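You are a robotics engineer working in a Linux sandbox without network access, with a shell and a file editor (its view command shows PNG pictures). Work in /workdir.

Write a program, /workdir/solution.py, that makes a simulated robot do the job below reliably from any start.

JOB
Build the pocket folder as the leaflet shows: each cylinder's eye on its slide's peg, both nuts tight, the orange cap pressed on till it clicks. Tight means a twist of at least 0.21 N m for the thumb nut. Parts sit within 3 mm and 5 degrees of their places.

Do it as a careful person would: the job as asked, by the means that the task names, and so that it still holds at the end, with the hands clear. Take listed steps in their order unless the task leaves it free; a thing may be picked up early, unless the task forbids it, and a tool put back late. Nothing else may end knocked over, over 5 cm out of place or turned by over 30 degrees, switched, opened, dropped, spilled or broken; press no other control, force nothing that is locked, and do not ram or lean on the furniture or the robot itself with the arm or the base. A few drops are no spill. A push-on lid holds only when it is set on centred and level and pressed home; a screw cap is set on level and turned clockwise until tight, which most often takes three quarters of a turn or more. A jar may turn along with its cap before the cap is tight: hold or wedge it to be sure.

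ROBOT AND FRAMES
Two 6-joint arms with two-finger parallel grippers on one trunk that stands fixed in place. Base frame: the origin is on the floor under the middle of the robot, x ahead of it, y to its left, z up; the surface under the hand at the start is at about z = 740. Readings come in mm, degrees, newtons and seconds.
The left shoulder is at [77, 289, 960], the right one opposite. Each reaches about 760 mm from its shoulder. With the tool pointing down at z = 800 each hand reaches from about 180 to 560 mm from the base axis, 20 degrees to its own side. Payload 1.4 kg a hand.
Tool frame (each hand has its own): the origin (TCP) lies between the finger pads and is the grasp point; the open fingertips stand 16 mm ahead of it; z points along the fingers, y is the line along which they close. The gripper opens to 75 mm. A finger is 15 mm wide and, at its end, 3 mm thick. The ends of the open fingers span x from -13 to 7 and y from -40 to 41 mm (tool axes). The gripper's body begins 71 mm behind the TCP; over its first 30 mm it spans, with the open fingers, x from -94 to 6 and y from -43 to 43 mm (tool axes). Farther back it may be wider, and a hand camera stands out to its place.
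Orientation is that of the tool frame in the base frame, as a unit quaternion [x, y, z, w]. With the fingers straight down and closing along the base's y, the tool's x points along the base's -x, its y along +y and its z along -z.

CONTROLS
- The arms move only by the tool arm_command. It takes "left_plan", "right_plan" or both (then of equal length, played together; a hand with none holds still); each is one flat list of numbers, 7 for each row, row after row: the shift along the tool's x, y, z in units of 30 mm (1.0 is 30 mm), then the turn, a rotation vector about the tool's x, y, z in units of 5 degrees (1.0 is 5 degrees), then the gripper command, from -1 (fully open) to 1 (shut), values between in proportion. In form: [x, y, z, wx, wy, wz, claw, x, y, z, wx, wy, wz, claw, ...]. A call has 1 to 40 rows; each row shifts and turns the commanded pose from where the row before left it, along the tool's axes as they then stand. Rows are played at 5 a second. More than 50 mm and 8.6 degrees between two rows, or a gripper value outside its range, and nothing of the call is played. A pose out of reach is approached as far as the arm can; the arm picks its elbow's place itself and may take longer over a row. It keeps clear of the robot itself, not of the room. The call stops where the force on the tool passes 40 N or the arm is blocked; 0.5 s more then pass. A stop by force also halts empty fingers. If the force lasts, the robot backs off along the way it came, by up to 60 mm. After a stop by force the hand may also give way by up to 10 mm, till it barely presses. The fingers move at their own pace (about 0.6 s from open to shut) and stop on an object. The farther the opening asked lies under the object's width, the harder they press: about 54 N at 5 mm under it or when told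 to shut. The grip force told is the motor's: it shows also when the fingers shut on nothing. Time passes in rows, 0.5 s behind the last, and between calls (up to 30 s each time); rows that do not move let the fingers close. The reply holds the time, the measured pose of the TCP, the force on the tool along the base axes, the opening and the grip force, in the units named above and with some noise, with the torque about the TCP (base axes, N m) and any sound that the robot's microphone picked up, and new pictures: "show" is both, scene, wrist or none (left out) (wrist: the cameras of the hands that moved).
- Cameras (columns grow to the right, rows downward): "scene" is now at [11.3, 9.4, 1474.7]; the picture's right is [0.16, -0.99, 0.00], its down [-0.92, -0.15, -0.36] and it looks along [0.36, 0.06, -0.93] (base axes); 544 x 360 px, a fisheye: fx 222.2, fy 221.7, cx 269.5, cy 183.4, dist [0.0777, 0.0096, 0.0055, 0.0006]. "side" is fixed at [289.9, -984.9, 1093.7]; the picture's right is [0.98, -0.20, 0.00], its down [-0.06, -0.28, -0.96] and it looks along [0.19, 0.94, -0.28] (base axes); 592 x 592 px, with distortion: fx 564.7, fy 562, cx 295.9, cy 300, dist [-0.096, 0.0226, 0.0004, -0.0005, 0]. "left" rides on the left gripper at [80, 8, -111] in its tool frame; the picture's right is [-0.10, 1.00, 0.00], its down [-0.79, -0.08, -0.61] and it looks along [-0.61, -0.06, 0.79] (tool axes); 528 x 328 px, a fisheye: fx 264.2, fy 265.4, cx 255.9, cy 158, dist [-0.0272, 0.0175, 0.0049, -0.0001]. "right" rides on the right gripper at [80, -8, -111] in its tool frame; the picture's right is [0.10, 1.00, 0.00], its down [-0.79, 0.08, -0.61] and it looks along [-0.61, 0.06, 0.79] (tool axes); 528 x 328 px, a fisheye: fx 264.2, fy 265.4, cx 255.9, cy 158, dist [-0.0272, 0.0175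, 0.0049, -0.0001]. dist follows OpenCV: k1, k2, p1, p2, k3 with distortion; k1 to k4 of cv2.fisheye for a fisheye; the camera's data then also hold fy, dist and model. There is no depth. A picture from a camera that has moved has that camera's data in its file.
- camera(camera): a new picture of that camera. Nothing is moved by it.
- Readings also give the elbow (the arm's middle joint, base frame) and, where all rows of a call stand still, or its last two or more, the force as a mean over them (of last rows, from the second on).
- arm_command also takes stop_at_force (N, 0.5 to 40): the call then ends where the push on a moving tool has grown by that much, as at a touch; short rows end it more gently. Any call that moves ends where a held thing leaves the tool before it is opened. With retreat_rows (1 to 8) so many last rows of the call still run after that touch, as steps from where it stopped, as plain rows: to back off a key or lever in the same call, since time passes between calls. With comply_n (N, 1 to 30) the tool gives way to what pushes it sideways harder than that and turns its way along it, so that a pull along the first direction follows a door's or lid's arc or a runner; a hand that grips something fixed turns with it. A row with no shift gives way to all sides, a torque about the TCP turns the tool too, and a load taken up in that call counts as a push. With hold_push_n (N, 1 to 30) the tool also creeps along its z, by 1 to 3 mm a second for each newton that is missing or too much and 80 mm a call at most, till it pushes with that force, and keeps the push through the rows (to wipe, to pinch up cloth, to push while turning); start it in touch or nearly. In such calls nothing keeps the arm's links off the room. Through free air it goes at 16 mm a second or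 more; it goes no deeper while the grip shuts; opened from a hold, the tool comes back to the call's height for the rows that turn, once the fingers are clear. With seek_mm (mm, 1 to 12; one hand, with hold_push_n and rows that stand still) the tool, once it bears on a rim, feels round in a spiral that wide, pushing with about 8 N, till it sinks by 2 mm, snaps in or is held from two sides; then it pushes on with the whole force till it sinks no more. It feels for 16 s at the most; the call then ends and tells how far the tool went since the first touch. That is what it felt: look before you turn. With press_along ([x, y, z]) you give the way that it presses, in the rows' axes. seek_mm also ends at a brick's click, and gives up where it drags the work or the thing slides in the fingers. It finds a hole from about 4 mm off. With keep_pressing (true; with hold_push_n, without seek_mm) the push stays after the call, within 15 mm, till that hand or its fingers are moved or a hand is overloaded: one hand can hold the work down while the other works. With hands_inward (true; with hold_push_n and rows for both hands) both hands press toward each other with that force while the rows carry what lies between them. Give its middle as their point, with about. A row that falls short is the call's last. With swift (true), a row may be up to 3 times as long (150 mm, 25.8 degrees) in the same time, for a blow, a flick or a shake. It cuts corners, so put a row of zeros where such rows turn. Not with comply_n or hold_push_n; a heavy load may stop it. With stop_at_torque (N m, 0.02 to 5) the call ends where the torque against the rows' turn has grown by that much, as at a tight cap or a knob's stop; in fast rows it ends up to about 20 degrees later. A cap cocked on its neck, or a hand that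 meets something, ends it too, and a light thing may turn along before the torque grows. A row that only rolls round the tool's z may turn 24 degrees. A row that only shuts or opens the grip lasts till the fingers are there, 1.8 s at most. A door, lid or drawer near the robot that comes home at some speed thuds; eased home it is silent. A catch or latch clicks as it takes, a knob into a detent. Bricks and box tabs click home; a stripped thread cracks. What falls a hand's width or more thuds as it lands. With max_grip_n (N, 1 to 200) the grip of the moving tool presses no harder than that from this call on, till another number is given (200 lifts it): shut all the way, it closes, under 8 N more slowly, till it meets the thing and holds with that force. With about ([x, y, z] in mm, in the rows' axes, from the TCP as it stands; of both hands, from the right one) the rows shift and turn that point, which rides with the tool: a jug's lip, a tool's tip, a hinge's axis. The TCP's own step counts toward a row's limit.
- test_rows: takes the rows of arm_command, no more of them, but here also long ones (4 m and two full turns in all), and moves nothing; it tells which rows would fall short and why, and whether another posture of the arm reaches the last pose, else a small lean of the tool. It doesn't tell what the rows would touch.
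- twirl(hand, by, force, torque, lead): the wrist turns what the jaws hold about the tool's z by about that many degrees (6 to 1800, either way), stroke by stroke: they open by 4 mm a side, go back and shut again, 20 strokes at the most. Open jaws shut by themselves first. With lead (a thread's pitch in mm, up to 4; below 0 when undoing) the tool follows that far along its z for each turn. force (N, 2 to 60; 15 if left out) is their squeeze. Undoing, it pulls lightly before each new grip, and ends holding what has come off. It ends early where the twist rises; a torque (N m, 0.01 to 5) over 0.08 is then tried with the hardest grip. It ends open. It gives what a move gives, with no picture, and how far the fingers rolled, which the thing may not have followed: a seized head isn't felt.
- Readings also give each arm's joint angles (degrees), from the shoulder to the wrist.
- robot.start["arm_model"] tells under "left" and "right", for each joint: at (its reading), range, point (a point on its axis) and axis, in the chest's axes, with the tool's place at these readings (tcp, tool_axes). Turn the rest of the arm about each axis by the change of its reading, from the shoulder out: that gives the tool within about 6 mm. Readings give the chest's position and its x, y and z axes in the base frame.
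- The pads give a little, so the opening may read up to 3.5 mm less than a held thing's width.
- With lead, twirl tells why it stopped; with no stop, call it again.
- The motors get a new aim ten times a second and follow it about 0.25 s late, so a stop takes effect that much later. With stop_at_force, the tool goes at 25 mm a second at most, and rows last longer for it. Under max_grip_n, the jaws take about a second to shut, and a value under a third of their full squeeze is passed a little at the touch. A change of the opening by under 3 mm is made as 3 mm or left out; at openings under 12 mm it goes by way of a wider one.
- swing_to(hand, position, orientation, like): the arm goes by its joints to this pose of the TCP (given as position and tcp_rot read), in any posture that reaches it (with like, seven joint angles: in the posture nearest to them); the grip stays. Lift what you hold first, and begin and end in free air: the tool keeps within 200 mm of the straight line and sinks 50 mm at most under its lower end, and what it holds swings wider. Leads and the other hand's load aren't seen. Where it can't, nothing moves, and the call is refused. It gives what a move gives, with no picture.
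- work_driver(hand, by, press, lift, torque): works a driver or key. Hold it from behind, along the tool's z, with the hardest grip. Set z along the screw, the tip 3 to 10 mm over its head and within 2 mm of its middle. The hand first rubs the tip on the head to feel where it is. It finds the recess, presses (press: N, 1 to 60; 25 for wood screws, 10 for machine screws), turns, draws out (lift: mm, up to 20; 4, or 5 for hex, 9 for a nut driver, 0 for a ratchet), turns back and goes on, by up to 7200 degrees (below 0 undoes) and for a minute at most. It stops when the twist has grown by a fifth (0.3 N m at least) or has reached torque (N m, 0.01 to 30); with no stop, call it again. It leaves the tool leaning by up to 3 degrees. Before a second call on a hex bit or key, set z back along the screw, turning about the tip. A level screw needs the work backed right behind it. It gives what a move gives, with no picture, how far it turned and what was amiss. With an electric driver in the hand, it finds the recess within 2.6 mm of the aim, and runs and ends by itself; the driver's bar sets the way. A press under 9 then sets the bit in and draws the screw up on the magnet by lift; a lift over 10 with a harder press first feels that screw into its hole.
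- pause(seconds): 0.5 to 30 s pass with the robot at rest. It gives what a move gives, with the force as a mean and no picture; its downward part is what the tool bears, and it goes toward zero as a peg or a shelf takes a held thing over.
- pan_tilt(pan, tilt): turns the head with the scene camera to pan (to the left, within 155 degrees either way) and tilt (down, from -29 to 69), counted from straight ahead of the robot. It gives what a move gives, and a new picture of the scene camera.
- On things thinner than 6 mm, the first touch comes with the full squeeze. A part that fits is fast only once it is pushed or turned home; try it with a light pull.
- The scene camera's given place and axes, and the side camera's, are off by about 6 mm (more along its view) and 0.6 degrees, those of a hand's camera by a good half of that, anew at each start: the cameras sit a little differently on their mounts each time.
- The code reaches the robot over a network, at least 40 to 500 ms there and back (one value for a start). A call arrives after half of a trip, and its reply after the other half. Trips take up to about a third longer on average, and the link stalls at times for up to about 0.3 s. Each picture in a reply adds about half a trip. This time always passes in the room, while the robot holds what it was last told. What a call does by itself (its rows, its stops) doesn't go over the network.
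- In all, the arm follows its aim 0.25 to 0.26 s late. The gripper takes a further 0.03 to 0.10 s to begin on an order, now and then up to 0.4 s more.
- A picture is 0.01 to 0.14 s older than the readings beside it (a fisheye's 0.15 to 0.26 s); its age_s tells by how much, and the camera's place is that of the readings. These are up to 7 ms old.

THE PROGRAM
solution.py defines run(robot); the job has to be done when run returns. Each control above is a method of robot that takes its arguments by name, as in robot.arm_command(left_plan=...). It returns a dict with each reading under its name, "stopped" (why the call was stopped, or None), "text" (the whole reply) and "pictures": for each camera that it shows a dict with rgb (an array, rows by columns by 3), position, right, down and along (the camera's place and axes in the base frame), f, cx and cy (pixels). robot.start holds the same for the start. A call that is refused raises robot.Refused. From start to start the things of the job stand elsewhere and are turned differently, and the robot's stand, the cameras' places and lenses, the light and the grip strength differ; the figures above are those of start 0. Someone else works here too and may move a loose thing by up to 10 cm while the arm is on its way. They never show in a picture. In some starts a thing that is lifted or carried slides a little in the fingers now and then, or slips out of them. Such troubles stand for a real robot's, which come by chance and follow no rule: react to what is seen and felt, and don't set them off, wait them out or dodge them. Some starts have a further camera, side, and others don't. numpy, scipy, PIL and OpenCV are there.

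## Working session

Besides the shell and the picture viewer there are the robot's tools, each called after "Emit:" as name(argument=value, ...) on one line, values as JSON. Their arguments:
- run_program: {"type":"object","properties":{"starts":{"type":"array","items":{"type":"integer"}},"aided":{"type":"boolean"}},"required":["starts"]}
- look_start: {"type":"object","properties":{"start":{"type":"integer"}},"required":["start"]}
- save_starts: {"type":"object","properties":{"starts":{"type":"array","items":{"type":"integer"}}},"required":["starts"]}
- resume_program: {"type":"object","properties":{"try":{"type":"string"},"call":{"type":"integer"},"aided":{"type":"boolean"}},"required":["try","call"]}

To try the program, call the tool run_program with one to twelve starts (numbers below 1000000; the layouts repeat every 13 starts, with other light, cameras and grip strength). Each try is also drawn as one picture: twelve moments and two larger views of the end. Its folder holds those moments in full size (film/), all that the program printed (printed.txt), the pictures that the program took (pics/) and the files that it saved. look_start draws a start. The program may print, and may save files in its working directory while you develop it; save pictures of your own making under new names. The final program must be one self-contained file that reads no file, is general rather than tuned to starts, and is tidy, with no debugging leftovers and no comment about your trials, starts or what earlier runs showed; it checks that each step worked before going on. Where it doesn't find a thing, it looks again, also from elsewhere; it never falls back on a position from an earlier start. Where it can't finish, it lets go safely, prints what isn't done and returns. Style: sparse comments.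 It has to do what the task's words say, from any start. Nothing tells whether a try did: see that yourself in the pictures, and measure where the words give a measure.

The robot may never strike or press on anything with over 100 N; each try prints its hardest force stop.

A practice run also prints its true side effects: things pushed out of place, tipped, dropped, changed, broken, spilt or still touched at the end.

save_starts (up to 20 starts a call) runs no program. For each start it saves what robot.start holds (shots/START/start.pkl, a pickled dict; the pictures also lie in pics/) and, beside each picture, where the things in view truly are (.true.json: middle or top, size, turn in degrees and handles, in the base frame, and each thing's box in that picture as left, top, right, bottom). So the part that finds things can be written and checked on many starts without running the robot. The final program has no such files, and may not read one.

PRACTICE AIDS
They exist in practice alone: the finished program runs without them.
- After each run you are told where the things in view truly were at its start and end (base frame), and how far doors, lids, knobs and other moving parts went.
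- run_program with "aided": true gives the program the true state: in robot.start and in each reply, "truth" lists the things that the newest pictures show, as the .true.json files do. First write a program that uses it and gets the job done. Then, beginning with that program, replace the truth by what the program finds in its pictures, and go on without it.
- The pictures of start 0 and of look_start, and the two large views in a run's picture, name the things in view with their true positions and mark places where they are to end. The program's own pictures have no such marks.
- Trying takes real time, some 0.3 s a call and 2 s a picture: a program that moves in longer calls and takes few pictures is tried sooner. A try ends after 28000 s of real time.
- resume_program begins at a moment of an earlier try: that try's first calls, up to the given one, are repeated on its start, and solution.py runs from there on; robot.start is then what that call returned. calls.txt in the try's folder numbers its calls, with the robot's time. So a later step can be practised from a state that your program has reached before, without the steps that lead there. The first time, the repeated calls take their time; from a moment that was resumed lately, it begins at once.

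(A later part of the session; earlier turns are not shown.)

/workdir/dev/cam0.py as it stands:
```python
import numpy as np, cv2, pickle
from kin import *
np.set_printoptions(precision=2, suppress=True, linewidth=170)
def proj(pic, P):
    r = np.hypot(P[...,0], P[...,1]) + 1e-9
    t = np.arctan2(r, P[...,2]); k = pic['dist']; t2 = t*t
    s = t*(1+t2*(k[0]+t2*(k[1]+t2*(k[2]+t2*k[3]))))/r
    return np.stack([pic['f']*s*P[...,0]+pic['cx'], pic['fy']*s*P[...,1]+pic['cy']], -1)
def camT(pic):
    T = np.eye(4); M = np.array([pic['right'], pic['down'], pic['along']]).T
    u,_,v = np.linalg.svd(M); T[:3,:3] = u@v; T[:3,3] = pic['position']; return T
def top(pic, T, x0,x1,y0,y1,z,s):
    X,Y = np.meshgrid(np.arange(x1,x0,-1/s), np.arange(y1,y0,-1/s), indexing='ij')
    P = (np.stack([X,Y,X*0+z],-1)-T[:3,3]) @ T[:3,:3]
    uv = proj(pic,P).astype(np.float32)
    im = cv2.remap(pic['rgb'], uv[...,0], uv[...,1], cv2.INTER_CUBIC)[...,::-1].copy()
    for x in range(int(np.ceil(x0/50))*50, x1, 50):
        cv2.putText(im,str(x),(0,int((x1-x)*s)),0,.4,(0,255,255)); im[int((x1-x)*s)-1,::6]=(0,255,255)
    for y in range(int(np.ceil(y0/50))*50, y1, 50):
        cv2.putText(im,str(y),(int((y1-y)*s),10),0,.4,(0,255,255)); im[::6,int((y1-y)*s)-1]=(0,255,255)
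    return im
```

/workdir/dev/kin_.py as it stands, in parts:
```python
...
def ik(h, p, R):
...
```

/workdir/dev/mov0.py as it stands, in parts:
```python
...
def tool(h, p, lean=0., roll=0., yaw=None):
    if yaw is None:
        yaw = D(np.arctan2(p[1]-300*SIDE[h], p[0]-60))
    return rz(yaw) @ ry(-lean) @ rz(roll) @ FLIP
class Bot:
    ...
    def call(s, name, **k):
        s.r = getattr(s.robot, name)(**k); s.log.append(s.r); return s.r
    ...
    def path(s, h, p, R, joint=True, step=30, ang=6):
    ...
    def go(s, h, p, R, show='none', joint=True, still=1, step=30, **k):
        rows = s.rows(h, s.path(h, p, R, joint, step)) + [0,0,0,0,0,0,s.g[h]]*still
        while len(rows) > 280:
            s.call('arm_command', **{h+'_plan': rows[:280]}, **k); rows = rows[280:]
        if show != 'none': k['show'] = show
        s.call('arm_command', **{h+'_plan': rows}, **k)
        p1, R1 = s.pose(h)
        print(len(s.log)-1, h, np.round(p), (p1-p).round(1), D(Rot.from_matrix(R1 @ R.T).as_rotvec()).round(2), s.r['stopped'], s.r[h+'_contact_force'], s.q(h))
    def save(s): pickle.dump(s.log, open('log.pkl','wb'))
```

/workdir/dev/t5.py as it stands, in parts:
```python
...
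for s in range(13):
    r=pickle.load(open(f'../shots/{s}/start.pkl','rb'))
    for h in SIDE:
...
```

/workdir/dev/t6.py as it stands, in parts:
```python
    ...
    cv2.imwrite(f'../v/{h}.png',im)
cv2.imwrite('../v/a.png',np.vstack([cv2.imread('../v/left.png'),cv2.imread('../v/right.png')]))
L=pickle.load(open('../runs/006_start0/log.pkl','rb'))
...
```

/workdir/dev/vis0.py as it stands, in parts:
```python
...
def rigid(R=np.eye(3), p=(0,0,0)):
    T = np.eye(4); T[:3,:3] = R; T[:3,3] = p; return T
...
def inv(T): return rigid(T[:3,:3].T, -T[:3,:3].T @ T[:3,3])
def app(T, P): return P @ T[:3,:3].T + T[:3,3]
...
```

View /workdir/start0/pics/000_scene.png

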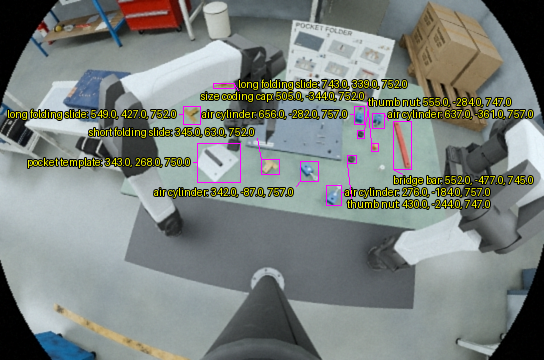

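View /workdir/start0/pics/000_side.png

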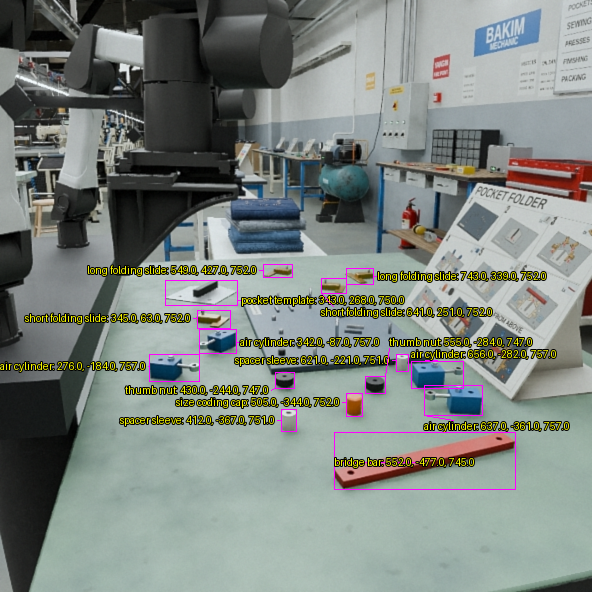

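```bash
cd /workdir; cat dev/t4.py; cat dev/mont.py dev/crop.py; ls v; cat dev/e1.py
```

```text
from t3 import *
from scipy.optimize import least_squares
V=pickle.load(open('views.pkl','rb')); G,OP,cams=pickle.load(open('ba.pkl','rb'))
def tq(h,q):
    p,R,(sh,el,j4,w)=fk(h,q,True)
    er=rz(-SIDE[h]*q[0])[:,0]; et=rz(-SIDE[h]*q[0])[:,1]
    ms=[(1.5,(sh+el)/2),(1.0,(el+j4)/2),(.45,j4),(.4,w),(.7,w+R@[0,0,70])]
    t2=sum(m*((c-sh)@er) for m,c in ms); t3=sum(m*((c-el)@er) for m,c in ms[1:]); t4=sum(m*((c-j4)@er) for m,c in ms[3:]); t5=.7*70*R[:,2]@et
    return np.array([0,t2,t3,t4,t5,0])*9.81e-3
for h in SIDE:
    data=[]
    for (i,hh,_,_),Tc in zip(V,cams):
        if hh!=h or i in (32,33,34,35,57,58,59,60): continue
        r=L[i]; p=np.array(r[h+'_position']); R=Rot.from_quat(r[h+'_tcp_rot']).as_matrix()
        q=np.delete(r[h+'_joint angles'],2); qp=np.delete(L[i-1][h+'_joint angles'],2)
        data.append((i,q,np.sign(q-qp),Tc,inv(rigid(R,p))@camT(r['pictures'][h]),tq(h,q)))
    M=data[0][4]
    for mode in ['off','off+mount','off+mount+grav','off+mount+grav+dir','off+mount+grav+base','off+mount+grav+sin','off+mount+grav+dir+base+sin+sgn']:
        def res(x,out=False):
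            rr=[]
            for i,q,sg,Tc,_,t in data:
                dq=x[:6]+('grav' in mode)*x[12:18]*t+('dir' in mode)*x[18:24]*sg+('sin' in mode)*(x[30:36]*np.sin(RAD(q))+x[36:42]*np.cos(RAD(q)))+('sgn' in mode)*x[42:48]*np.tanh(t*5)
                p,R=fk(h,q+dq); B=planar(60,300*SIDE[h],960,0); T=B@twist(x[24:30]*('base' in mode))@inv(B)@rigid(R,p)@M@twist(x[6:12]*('mount' in mode))
                E=inv(T)@Tc; rr.append(np.r_[E[:3,3],3*D(cv2.Rodrigues(E[:3,:3])[0].ravel())])
            rr=np.array(rr)
            return rr if out else np.r_[rr.ravel(),x*.03]
        x=least_squares(res,np.zeros(48),loss='soft_l1').x; rr=res(x,True)
        print(h,mode,'rms',np.sqrt((rr**2).mean(0))/[1,1,1,3,3,3]); print(x.reshape(-1,6)[np.abs(x.reshape(-1,6)).sum(1)>.01])
import sys, cv2, numpy as np
# usage: mont.py out cols scale rot files...
out, cols, sc, rot = sys.argv[1], int(sys.argv[2]), float(sys.argv[3]), int(sys.argv[4])
ims=[]
for f in sys.argv[5:]:
    im=cv2.imread(f)
    if rot: im=im[::-1,::-1].copy()
    im=cv2.resize(im,None,fx=sc,fy=sc,interpolation=cv2.INTER_CUBIC if sc>1 else cv2.INTER_AREA)
    cv2.putText(im,f.split('/')[-1][:-4],(3,14),0,0.5,(0,255,255),1); ims.append(im)
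H=max(i.shape[0] for i in ims); W=max(i.shape[1] for i in ims)
M=np.zeros((H*((len(ims)+cols-1)//cols),W*cols,3),np.uint8)
for k,im in enumerate(ims): M[k//cols*H:k//cols*H+im.shape[0],k%cols*W:k%cols*W+im.shape[1]]=im
cv2.imwrite(out,M)
import sys, cv2, numpy as np
# crop.py out cols scale size  file:x:y ...   (x,y in the rotated picture)
out, cols, sc, S = sys.argv[1], int(sys.argv[2]), float(sys.argv[3]), int(sys.argv[4])
ims=[]
for a in sys.argv[5:]:
    f,x,y=a.split(':'); x=int(x);y=int(y)
    im=cv2.imread(f)[::-1,::-1]; im=cv2.copyMakeBorder(im,S,S,S,S,0)
    c=cv2.resize(im[y+S-S//2:y+S+S//2,x+S-S//2:x+S+S//2],None,fx=sc,fy=sc,interpolation=cv2.INTER_LANCZOS4); ims.append(c)
H,W=ims[0].shape[:2]
M=np.zeros((H*((len(ims)+cols-1)//cols),W*cols,3),np.uint8)
for k,im in enumerate(ims): M[k//cols*H:k//cols*H+H,k%cols*W:k%cols*W+W]=im
cv2.imwrite(out,M)
a.png
all0.png
all1.png
b.png
c.png
left.png
right.png
def run(robot):
    b = Bot(robot)
    b.go('left', [380, 130, 860], tool('left', None, 0, 0, 0))
    p = [350, -120, 900]
    b.go('right', p, tool('right', p, 60, 0, 70), 'both')
    for w in [60, 45, 30, 15, 0]:
        g = 1-w/37.5
        b.g = {'left': g, 'right': g}
        b.call('arm_command', left_plan=[0,0,0,0,0,0,g]*3, right_plan=[0,0,0,0,0,0,g]*3, show='wrist')
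        print(w, b.r['left_grip_width'], b.r['right_grip_width'], b.r['left_finger_force'])
    b.g = {'left': -1, 'right': -1}
    for yaw in [0, -50, -100, -140, 60]:
        b.go('left', [380, 130, 860], tool('left', None, 0, 0, yaw))
        b.call('camera', camera='right')
    b.go('left', [300, 500, 950], tool('left', [300,500,950]))
    h = 'right'
    p = [450, -620, 860]
    b.go(h, [350, -400, 950], tool(h, [350,-400,950], 20))
    b.go(h, p, tool(h, p, 65), 'both')
    for z in range(830, 740, -6):
        p[2] = z
        b.go(h, p, tool(h, p, 65), 'wrist' if z % 12 == 2 else 'none', joint=False)
    b.call('camera', camera='side')
    b.save()
```

Emit:
save_starts(starts=[13,14,15,16,17,18,19,20,21,22,23,24,25])

```text
shots/13: start.pkl, pics/000_scene.true.json, pics/000_right.true.json, pics/000_left.true.json, pics/000_side.true.json
shots/14: start.pkl, pics/000_scene.true.json, pics/000_right.true.json, pics/000_left.true.json, pics/000_side.true.json
shots/15: start.pkl, pics/000_scene.true.json, pics/000_right.true.json, pics/000_left.true.json, pics/000_side.true.json
shots/16: start.pkl, pics/000_scene.true.json, pics/000_right.true.json, pics/000_left.true.json, pics/000_side.true.json
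shots/17: start.pkl, pics/000_scene.true.json, pics/000_right.true.json, pics/000_left.true.json, pics/000_side.true.json
shots/18: start.pkl, pics/000_scene.true.json, pics/000_right.true.json, pics/000_left.true.json, pics/000_side.true.json
shots/19: start.pkl, pics/000_scene.true.json, pics/000_right.true.json, pics/000_left.true.json, pics/000_side.true.json
shots/20: start.pkl, pics/000_scene.true.json, pics/000_right.true.json, pics/000_left.true.json, pics/000_side.true.json
shots/21: start.pkl, pics/000_scene.true.json, pics/000_right.true.json, pics/000_left.true.json, pics/000_side.true.json
shots/22: start.pkl, pics/000_scene.true.json, pics/000_right.true.json, pics/000_left.true.json, pics/000_side.true.json
shots/23: start.pkl, pics/000_scene.true.json, pics/000_right.true.json, pics/000_left.true.json, pics/000_side.true.json
shots/24: start.pkl, pics/000_scene.true.json, pics/000_right.true.json, pics/000_left.true.json, pics/000_side.true.json
shots/25: start.pkl, pics/000_scene.true.json, pics/000_right.true.json, pics/000_left.true.json, pics/000_side.true.json
```

```bash
cd /workdir; cat > dev/lay.py <<'E'
import json,glob,numpy as np,pickle,sys
def things(s):
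    T={}
    for f in glob.glob(f'/workdir/shots/{s}/pics/*.true.json'):
        d=json.load(open(f)); d=d if isinstance(d,list) else d.get('things',d)
        for t in d: T[(t['name'],tuple(t['centre']))]=t
    return list(T.values())
if __name__=='__main__':
  for s in range(26):
    T=things(s); o=[]
    for t in T:
        x,y,z=t['centre']; r=np.hypot(x-60,abs(y)-300)
        if t['name']=='leaflet': lf=(t['centre'],t['yaw'],t['size'])
        elif r>660: o.append(f"{t['name'].split()[-1][:3]}{t['name'][0]} {r:.0f} ({x:.0f},{y:.0f}) rel{(t['yaw']-np.degrees(np.arctan2(y-300*np.sign(y),x-60))+180)%360-180:.0f}")
    print(s,len(T),lf,'|',' | '.join(o))
E
sleep 20; python dev/lay.py
```

```text
Traceback (most recent call last):
  File "/workdir/dev/lay.py", line 15, in <module>
    print(s,len(T),lf,'|',' | '.join(o))
                   ^^
NameError: name 'lf' is not defined
```

```bash
cd /workdir; head -c 900 shots/1/pics/000_scene.true.json; echo; sed -i 's/T=things(s); o=\[\]/T=things(s); o=[]; lf=None/' dev/lay.py; python dev/lay.py
```

```text
{"time_s": 0.0, "things": [{"name": "pocket template", "centre": [352.0, 427.0, 750.0], "size": [124.0, 138.0, 21.0], "yaw": -14.0, "tilt": 0, "foot_top_z": [740.0, 761.0], "box": [158, 181, 195, 217]}, {"name": "long folding slide", "centre": [241.0, 270.0, 752.0], "size": [54.0, 96.0, 25.0], "yaw": -131.0, "tilt": 0, "foot_top_z": [740.0, 765.0], "box": [189, 216, 213, 238]}, {"name": "air cylinder", "centre": [404.0, -146.0, 757.0], "size": [73.0, 30.0, 34.0], "yaw": 167.0, "tilt": 0, "foot_top_z": [740.0, 774.0], "box": [315, 191, 327, 212]}, {"name": "long folding slide", "centre": [675.0, 568.0, 752.0], "size": [54.0, 96.0, 25.0], "yaw": 78.0, "tilt": 0, "foot_top_z": [740.0, 765.0], "box": [164, 127, 179, 143]},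 {"name": "air cylinder", "centre": [270.0, -22.0, 757.0], "size": [73.0, 30.0, 34.0], "yaw": 65.0, "tilt": 0, "foot_top_z": [740.0, 774.0], "box": [274, 223, 296, 238]}, {
0 15 None | slil 684 (743,339) rel3
1 15 None | slil 671 (675,568) rel54 | nutt 704 (764,-292) rel17 | nutt 663 (712,-182) rel-94
2 15 None | cyla 669 (714,-439) rel-138
3 15 None | slil 680 (727,434) rel-5 | sles 718 (773,-383) rel-135
4 15 None | slis 680 (740,293) rel61 | nutt 735 (795,-280) rel-29
5 15 None | cyla 742 (799,-232) rel41 | slil 718 (732,554) rel-41
6 15 None | slil 728 (787,330) rel-20
7 14 None | nutt 710 (770,-278) rel-125
8 15 None | 
9 15 None | slil 678 (737,272) rel-84
10 15 None | nutt 729 (786,-234) rel-150 | caps 719 (779,-296) rel-67
11 15 None | slis 718 (771,203) rel-167
12 15 None | slil 692 (746,391) rel-113 | sles 727 (786,-264) rel122
13 15 None | slil 684 (743,339) rel3
14 15 None | slil 671 (675,568) rel54 | nutt 704 (764,-292) rel17 | nutt 663 (712,-182) rel-94
15 15 None | cyla 669 (714,-439) rel-138
16 15 None | slil 680 (727,434) rel-5 | sles 718 (773,-383) rel-135
17 15 None | slis 680 (740,293) rel61 | nutt 735 (795,-280) rel-29
18 15 None | cyla 742 (799,-232) rel41 | slil 718 (732,554) rel-41
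19 15 None | slil 728 (787,330) rel-20
20 14 None | nutt 710 (770,-278) rel-125
21 15 None | 
22 15 None | slil 678 (737,272) rel-84
23 15 None | nutt 729 (786,-234) rel-150 | caps 719 (779,-296) rel-67
24 15 None | slis 718 (771,203) rel-167
25 15 None | slil 692 (746,391) rel-113 | sles 727 (786,-264) rel122
```

```bash
cd /workdir/dev; cat > lay2.py <<'E'
from cam0 import *
ims=[]
for s in [1,3,4,5,7,10,11,12,6]:
    st=pickle.load(open(f'../shots/{s}/start.pkl','rb')); p=st['pictures']['scene']
    im=top(p,camT(p),150,1000,-700,700,745,.46); cv2.putText(im,str(s),(30,380),0,1,(0,0,255),2); ims.append(im)
cv2.imwrite('../v/a.png',np.vstack([np.hstack(ims[i:i+3]) for i in (0,3,6)]))
E
python lay2.py
```

```text
(no output)
```

View /workdir/v/a.png

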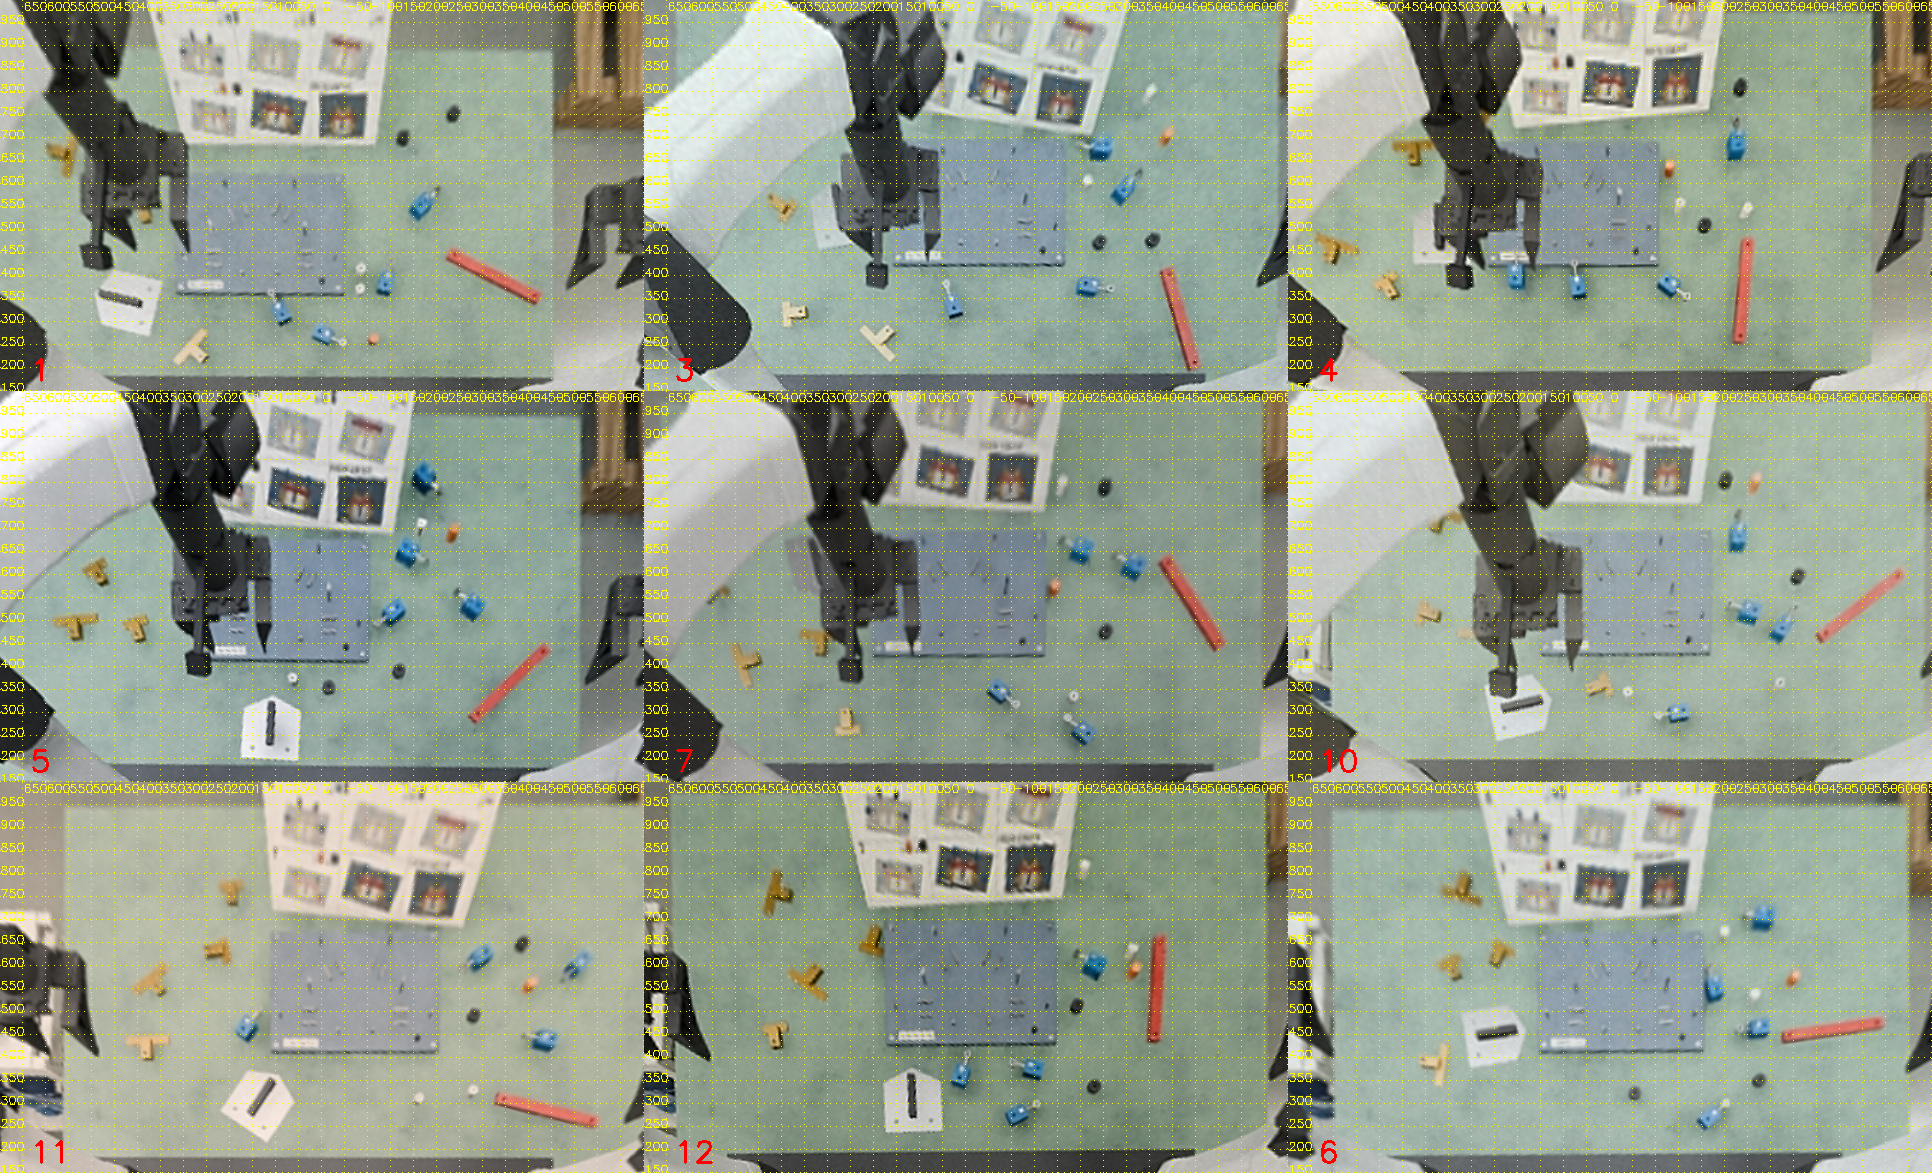

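```bash
cd /workdir; ls runs/006_start0/pics | tr '\n' ' '; cat runs/006_start0/calls.txt | cut -c1-150 | head -30; python - <<'E'
import pickle,cv2,numpy as np
L=pickle.load(open('runs/006_start0/log.pkl','rb'))
ims=[cv2.resize(L[i]['pictures']['right']['rgb'][::-1,::-1,::-1],None,fx=1.8,fy=1.8,interpolation=cv2.INTER_CUBIC) for i in (9,11,13,17) if 'right' in L[i].get('pictures',{})]
print([i for i,r in enumerate(L) if 'right' in r.get('pictures',{})])
cv2.imwrite('v/a.png',np.vstack([np.hstack(ims[:2]),np.hstack(ims[2:4])]))
E
```

```text
000_left.json 000_left.png 000_right.json 000_right.png 000_scene.json 000_scene.png 000_side.json 000_side.png 002_right.json 002_right.png 002_scene.json 002_scene.png 003_left.json 003_left.png 003_right.json 003_right.png 004_left.json 004_left.png 004_right.json 004_right.png 005_left.json 005_left.png 005_right.json 005_right.png 006_left.json 006_left.png 006_right.json 006_right.png 008_left.json 008_left.png 008_right.json 008_right.png 010_right.json 010_right.png 013_right.json 013_right.png 015_right.json 015_right.png 018_right.json 018_right.png 021_right.json 021_right.png 025_right.json 025_right.png 025_scene.json 025_scene.png 026_right.json 026_right.png 028_right.json 028_right.png 030_right.json 030_right.png 033_right.json 033_right.png 035_right.json 035_right.png 037_right.json 037_right.png 040_right.json 040_right.png 042_right.json 042_right.png 043_side.json 043_side.png 1 2.2 s arm_command
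2 6.8 s arm_command
3 8.2 s arm_command
4 9.7 s arm_command
5 11.1 s arm_command
6 12.6 s arm_command
7 14.0 s arm_command
8 15.7 s arm_command
9 15.8 s camera
10 18.9 s arm_command
11 19.0 s camera
12 22.0 s arm_command
13 22.1 s camera
14 24.7 s arm_command
15 24.8 s camera
16 32.2 s arm_command
17 32.5 s camera
18 36.5 s arm_command
19 41.3 s arm_command
20 44.2 s arm_command
21 45.3 s arm_command
22 46.3 s arm_command
23 47.3 s arm_command
24 48.3 s arm_command
25 49.3 s arm_command
26 50.3 s arm_command
27 51.3 s arm_command
28 52.3 s arm_command
29 53.3 s arm_command
30 54.3 s arm_command
[0, 2, 3, 4, 5, 6, 7, 9, 11, 13, 15, 17, 20, 21, 23, 25, 27, 29, 31, 33, 35]
```

View /workdir/v/a.png

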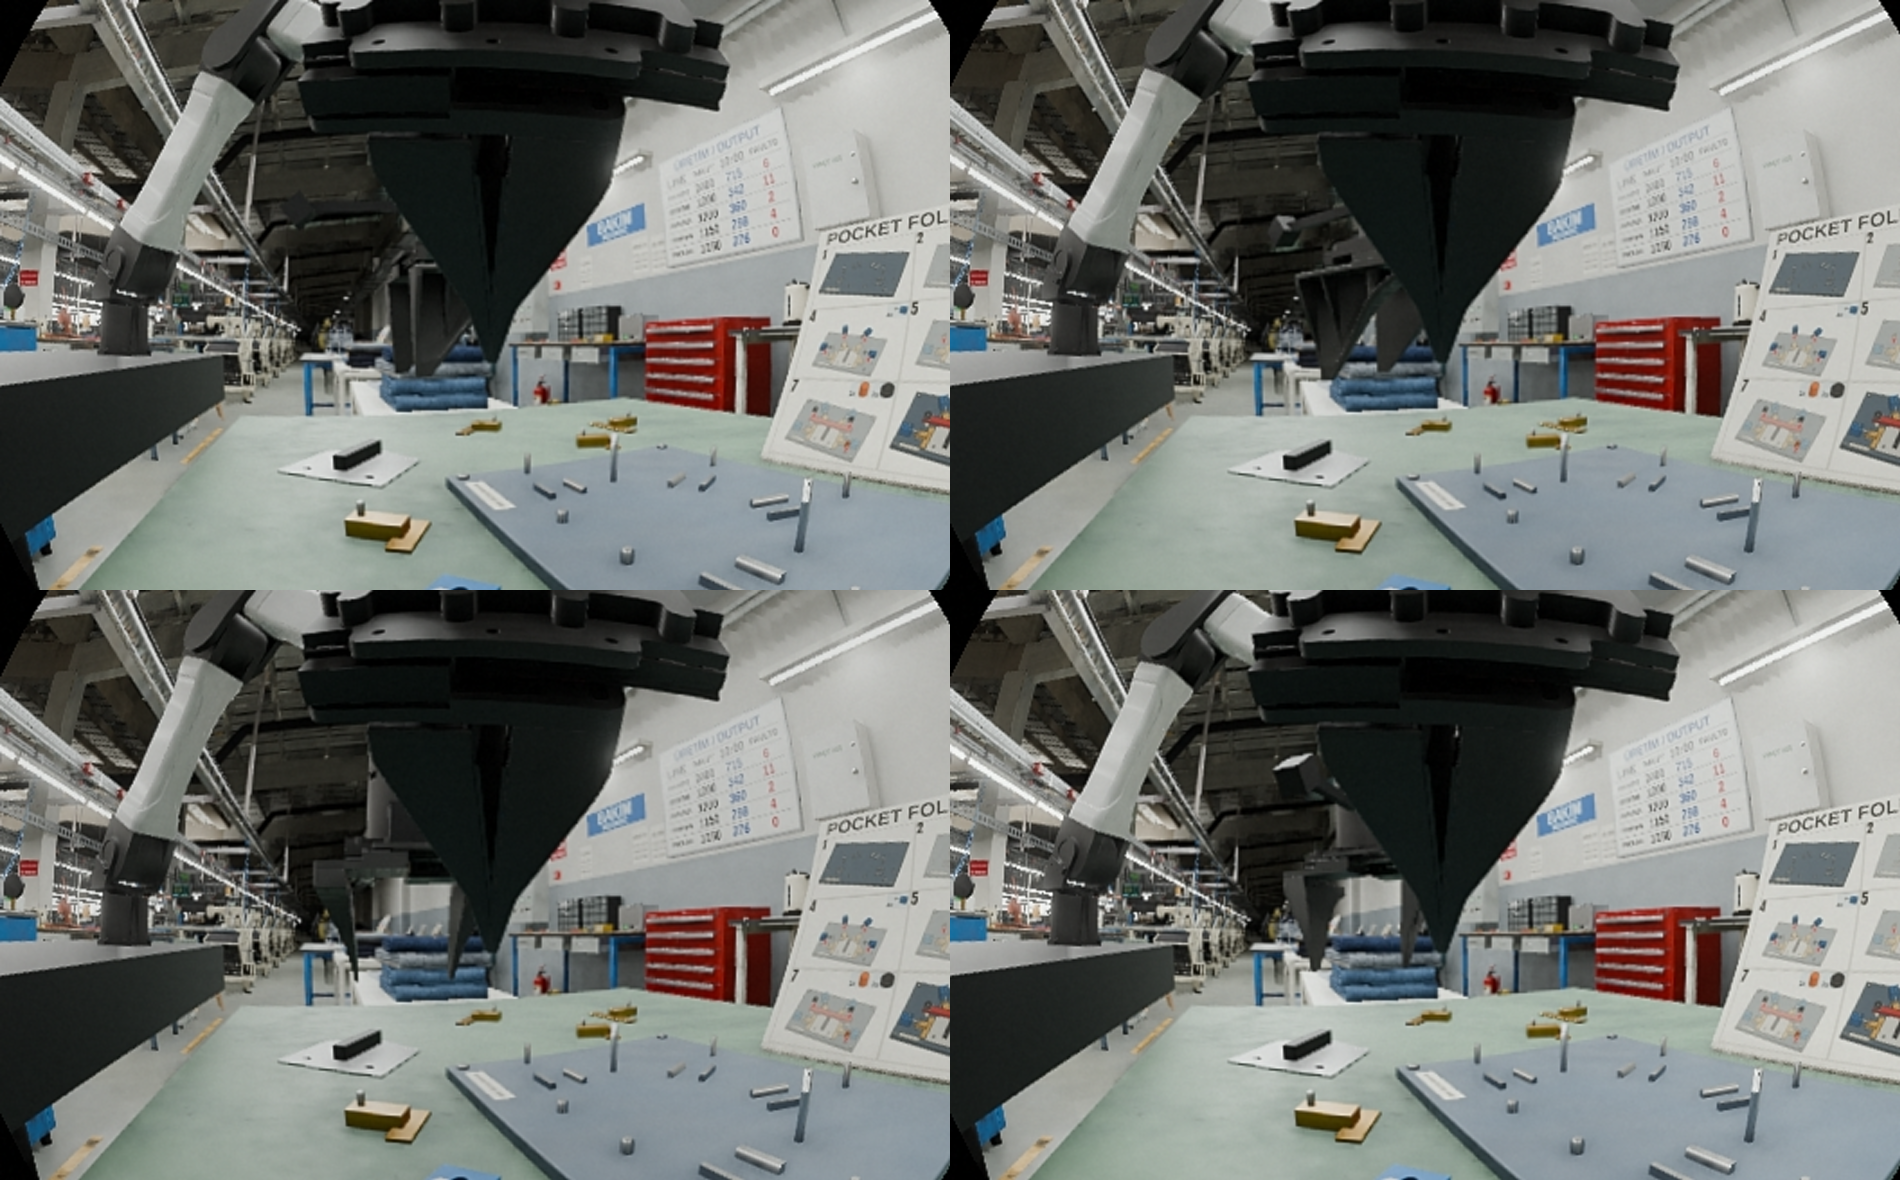

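```bash
cd /workdir; cat > dev/e2.py <<'E'
def run(robot):
    b = Bot(robot); h='right'
    cam = np.array(robot.start['pictures']['side']['position'])
    p = np.array([380,-590,790.])
    v = cam-(p+[0,0,60]); v/=np.linalg.norm(v)
    z = -np.array([0,0,1.]); z -= v*(z@v); z/=np.linalg.norm(z)
    for k,(y) in enumerate([-v, np.cross(z,v), -v]):
        R = np.c_[np.cross(y,z),y,z]
        print(ik(h,p,R))
        b.g[h] = 1 if k==2 else -1
        b.go(h,p,R,still=4); b.call('camera',camera='side')
    b.g[h]=-1
    b.go(h,[330,-300,950],tool(h,[330,-300,950]))
    for p in [(260,-300,760),(230,-300,760),(200,-300,760),(230,-100,760),(200,-100,760),(170,-450,760),(250,0,760)]:
      for lean,roll in [(0,0),(20,0),(0,90),(-15,0)]:
        c=dict(b.cmd); R=tool(h,p,lean,roll,0)
        rows=b.rows(h,b.path(h,np.add(p,(0,0,100)),R,step=60,ang=20))+b.rows(h,b.path(h,p,R,False,20)); b.cmd=c
        print(p,lean,roll,len(rows)//7,robot.test_rows(right_plan=rows)['text'][:400])
    b.save()
E
cat dev/kin_.py dev/mov0.py dev/e2.py > solution.py
```

```text
(no output)
```

Emit:
run_program(starts=[0], aided=true)

```text
start 0: the program ran to its end; ended at 21 s after 35 calls; force stops 0; side effects: none; picture: runs/008_start0/film.png
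truly, at the start (base frame, mm): pocket template middle [343.0, 268.0, 750.0], turned -33.0 degrees; long folding slide middle [743.0, 339.0, 752.0], turned 6.0 degrees; air cylinder middle [342.0, -87.0, 757.0], turned 45.0 degrees; long folding slide middle [549.0, 427.0, 752.0], turned -39.0 degrees; air cylinder middle [276.0, -184.0, 757.0], turned 155.0 degrees; short folding slide middle [641.0, 251.0, 752.0], turned 156.0 degrees; air cylinder middle [656.0, -282.0, 757.0], turned 174.0 degrees; short folding slide middle [345.0, 63.0, 752.0], turned 153.0 degrees; air cylinder middle [637.0, -361.0, 757.0], turned -17.0 degrees; bridge bar middle [552.0, -477.0, 745.0], turned 8.0 degrees; spacer sleeve middle [621.0, -221.0, 751.0], turned 31.0 degrees; spacer sleeve middle [412.0, -367.0, 751.0], turned 113.0 degrees; thumb nut middle [430.0, -244.0, 747.0], turned -54.0 degrees; thumb nut middle [555.0, -284.0, 747.0], turned 123.0 degrees; size coding cap middle [505.0, -344.0, 752.0], turned -51.0 degrees
truly, at the end (base frame, mm): pocket template middle [343.0, 268.0, 750.0], turned -33.0 degrees; long folding slide middle [743.0, 339.0, 752.0], turned 6.0 degrees; air cylinder middle [342.0, -87.0, 757.0], turned 45.0 degrees; long folding slide middle [549.0, 427.0, 752.0], turned -39.0 degrees; air cylinder middle [276.0, -184.0, 757.0], turned 155.0 degrees; short folding slide middle [641.0, 251.0, 752.0], turned 156.0 degrees; air cylinder middle [656.0, -282.0, 757.0], turned 174.0 degrees; short folding slide middle [345.0, 63.0, 752.0], turned 153.0 degrees; air cylinder middle [637.0, -361.0, 757.0], turned -17.0 degrees; bridge bar middle [552.0, -477.0, 745.0], turned 8.0 degrees; spacer sleeve middle [621.0, -221.0, 751.0], turned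 31.0 degrees; spacer sleeve middle [412.0, -367.0, 751.0], turned 113.0 degrees; thumb nut middle [430.0, -244.0, 747.0], turned -54.0 degrees; thumb nut middle [555.0, -284.0, 747.0], turned 123.0 degrees; size coding cap middle [505.0, -344.0, 752.0], turned -51.0 degrees
t the robot's body; short by 11.0 mm and 0.0 degrees; no clear posture reaches the last pose from here; it does with the tool turned by [0.0, 30.0, 0.0] degrees about the base axes)
(200, -100, 760) 0 90 12 right hand would fall short: row 7, 8, 9, 10, 11, 12 (row 7: the arm would meet the robot's body; short by 9.0 mm and 3.0 degrees; no clear posture reaches the last pose from here; it does with the tool turned by [0.0, 30.0, 0.0] degrees about the base axes)
(200, -100, 760) -15 0 12 every row is in reach
(170, -450, 760) 0 0 10 right hand would fall short: row 6, 7, 8, 9, 10 (row 6: the arm would meet the robot's body; short by 9.0 mm and 0.0 degrees; no clear posture reaches the last pose from here; it does with the tool turned by [-11.0, 11.0, 0.0] degrees about the base axes)
(170, -450, 760) 20 0 10 right hand would fall short: row 6, 7, 8, 9, 10 (row 6: the arm would meet the robot's body; short by 19.0 mm and 0.0 degrees; no clear posture reaches the last pose from here; it does with the tool turned by [0.0, 30.0, 0.0] degrees about the base axes)
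UNREACH [ 170. -450.  860.] [ -44.  -21.  150.   52.   90. -134.] 323.0829307215449
(170, -450, 760) 0 90 12 right hand would fall short: row 7, 8, 9, 10, 11, 12 (row 7: joint 6 at its end (1 is at the shoulder); short by 22.0 mm and 10.0 degrees; no clear posture reaches the last pose from here)
(170, -450, 760) -15 0 10 right hand would fall short: row 5, 6, 7, 8, 9, 10 (row 5: the arm would meet the robot's body; short by 6.0 mm and 0.0 degrees; another posture of the arm reaches the last pose)
(250, 0, 760) 0 0 13 right hand would fall short: row 7, 8 (row 7: the arm would meet the other arm; short by 11.0 mm and 0.0 degrees; no clear posture reaches the last pose from here; it does with the tool turned by [0.0, 15.0, 0.0] degrees about the base axes)
(250, 0, 760) 20 0 13 right hand would fall short: row 7, 8, 13 (row 7: the arm would meet the other arm; short by 22.0 mm and 2.0 degrees; no clear posture reaches the last pose from here; it does with the tool turned by [0.0, 30.0, 0.0] degrees about the base axes)
(250, 0, 760) 0 90 13 right hand would fall short: row 6, 7, 8, 9, 10, 11, 12, 13 (row 6: the arm would meet the other arm; short by 11.0 mm and 3.0 degrees; another posture of the arm reaches the last pose)
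(250, 0, 760) -15 0 13 right hand would fall short: row 8 (row 8: the arm would meet the other arm; short by 41.0 mm and 2.0 degrees; another posture of the arm reaches the last pose)
```

```bash
cd /workdir; grep -v UNREACH runs/008_start0/printed.txt | cut -c1-150; python - <<'E'
import pickle,cv2,numpy as np,sys
sys.path.insert(0,'dev')
from vis0 import *
L=pickle.load(open('runs/008_start0/log.pkl','rb'))
ims=[]
for k,r in enumerate([r for r in L[1:] if 'side' in r.get('pictures',{})]):
    p=r['pictures']['side']; Tc=camT(p); T=rigid(Rot.from_quat(r['right_tcp_rot']).as_matrix(),r['right_position'])
    s=3.6; A,Z=np.meshgrid(np.arange(-130,130,1/s),np.arange(-230,40,1/s))
    if k==2: continue
    P=np.stack([A-20,0*A,Z],-1) if k==0 else np.stack([0*A,A,Z],-1)
    Pc=app(inv(Tc)@T,P.reshape(-1,3))
    uv=cv2.projectPoints(Pc,np.zeros(3),np.zeros(3),np.array([[p['f'],0,p['cx']],[0,p['fy'],p['cy']],[0,0,1]]),np.array(p['dist']))[0].reshape(*A.shape,2).astype(np.float32)
    im=cv2.remap(p['rgb'],uv[...,0],uv[...,1],cv2.INTER_CUBIC)[...,::-1]; im=(255*(im/255)**.55).astype(np.uint8).copy()
    for a in range(-120,130,20):
        im[::5,int((a+130)*s)]=(0,0,255); cv2.putText(im,str(a-20*(k==0)),(int((a+130)*s),12),0,.45,(0,255,255))
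    for z in range(-220,40,20):
        im[int((z+230)*s),::5]=(0,0,255); cv2.putText(im,str(z),(0,int((z+230)*s)),0,.45,(0,255,255))
    ims.append(im)
cv2.imwrite('v/a.png',np.hstack(ims))
E
```

```text
(array([-29.51066777,  46.99017166,  89.03716526,  34.1870627 ,
       119.59745505, -19.24921939]), np.float64(107.37535133006452))
1 right [ 380. -590.  790.] [-6.9  1.9  3.4] [1.34 0.25 0.12] None [-7.0, 2.2, 1.5] [-30.1  45.6  90.4  34.7 118.5 -19.9]
(array([ -26.02530142,   41.44282856,  106.17634197,   24.57366604,
        120.13068928, -105.27724766]), np.float64(158.87774316636586))
3 right [ 380. -590.  790.] [ -4.4   0.2 -10.4] [ 1.43  0.84 -0.57] None [6.0, -3.1, -2.4] [ -26.6   42.9  105.7   25.   119.2 -105.1]
(array([-29.51066777,  46.99017166,  89.03716526,  34.1870627 ,
       119.59745505, -19.24921939]), np.float64(107.37535133006452))
5 right [ 380. -590.  790.] [2.1 3.1 5. ] [ 0.04 -0.63  0.75] None [-7.6, 3.4, 1.4] [-29.1  45.7  90.   33.8 119.2 -19.6]
7 right [ 330 -300  950] [ 6.3 -4.6 -3. ] [-0.69 -0.46  0.34] None [5.0, -1.4, 1.0] [ -0.4  10.5 100.5  68.5  90.7  -0.7]
(260, -300, 760) 0 0 8 every row is in reach
(260, -300, 760) 20 0 8 right hand would fall short: row 3, 7, 8 (row 3: the arm would meet the robot's body; short by 7.0 mm and 1.0 degrees; no clea
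(260, -300, 760) 0 90 12 every row is in reach
(260, -300, 760) -15 0 8 every row is in reach
(230, -300, 760) 0 0 9 every row is in reach
(230, -300, 760) 20 0 9 right hand would fall short: row 4, 5, 6, 7, 8, 9 (row 4: the arm would meet the robot's body; short by 38.0 mm and 5.0 degree
(230, -300, 760) 0 90 12 every row is in reach
(230, -300, 760) -15 0 9 every row is in reach
(200, -300, 760) 0 0 9 right hand would fall short: row 4, 5, 6, 7, 8, 9 (row 4: the arm would meet the robot's body; short by 29.0 mm and 0.0 degrees
(200, -300, 760) 20 0 9 right hand would fall short: row 3, 4, 5, 6, 7, 8, 9 (row 3: the arm would meet the robot's body; short by 16.0 mm and 2.0 deg
(200, -300, 760) 0 90 12 right hand would fall short: row 7, 8, 9, 10, 11, 12 (row 7: the arm would meet the robot's body; short by 9.0 mm and 5.0 deg
(200, -300, 760) -15 0 9 every row is in reach
(230, -100, 760) 0 0 12 every row is in reach
(230, -100, 760) 20 0 12 right hand would fall short: row 11, 12 (row 11: the arm would meet the robot's body; short by 11.0 mm and 0.0 degrees; no cl
(230, -100, 760) 0 90 12 every row is in reach
(230, -100, 760) -15 0 12 every row is in reach
(200, -100, 760) 0 0 12 every row is in reach
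(200, -100, 760) 20 0 12 right hand would fall short: row 11, 12 (row 11: the arm would meet the robot's body; short by 11.0 mm and 0.0 degrees; no cl
(200, -100, 760) 0 90 12 right hand would fall short: row 7, 8, 9, 10, 11, 12 (row 7: the arm would meet the robot's body; short by 9.0 mm and 3.0 deg
(200, -100, 760) -15 0 12 every row is in reach
(170, -450, 760) 0 0 10 right hand would fall short: row 6, 7, 8, 9, 10 (row 6: the arm would meet the robot's body; short by 9.0 mm and 0.0 degrees; 
(170, -450, 760) 20 0 10 right hand would fall short: row 6, 7, 8, 9, 10 (row 6: the arm would meet the robot's body; short by 19.0 mm and 0.0 degrees
(170, -450, 760) 0 90 12 right hand would fall short: row 7, 8, 9, 10, 11, 12 (row 7: joint 6 at its end (1 is at the shoulder); short by 22.0 mm and 
(170, -450, 760) -15 0 10 right hand would fall short: row 5, 6, 7, 8, 9, 10 (row 5: the arm would meet the robot's body; short by 6.0 mm and 0.0 degr
(250, 0, 760) 0 0 13 right hand would fall short: row 7, 8 (row 7: the arm would meet the other arm; short by 11.0 mm and 0.0 degrees; no clear postur
(250, 0, 760) 20 0 13 right hand would fall short: row 7, 8, 13 (row 7: the arm would meet the other arm; short by 22.0 mm and 2.0 degrees; no clear p
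(250, 0, 760) 0 90 13 right hand would fall short: row 6, 7, 8, 9, 10, 11, 12, 13 (row 6: the arm would meet the other arm; short by 11.0 mm and 3.0 d
(250, 0, 760) -15 0 13 right hand would fall short: row 8 (row 8: the arm would meet the other arm; short by 41.0 mm and 2.0 degrees; another posture Traceback (most recent call last):
  File "<stdin>", line 7, in <module>
KeyError: 'right_tcp_rot'
```

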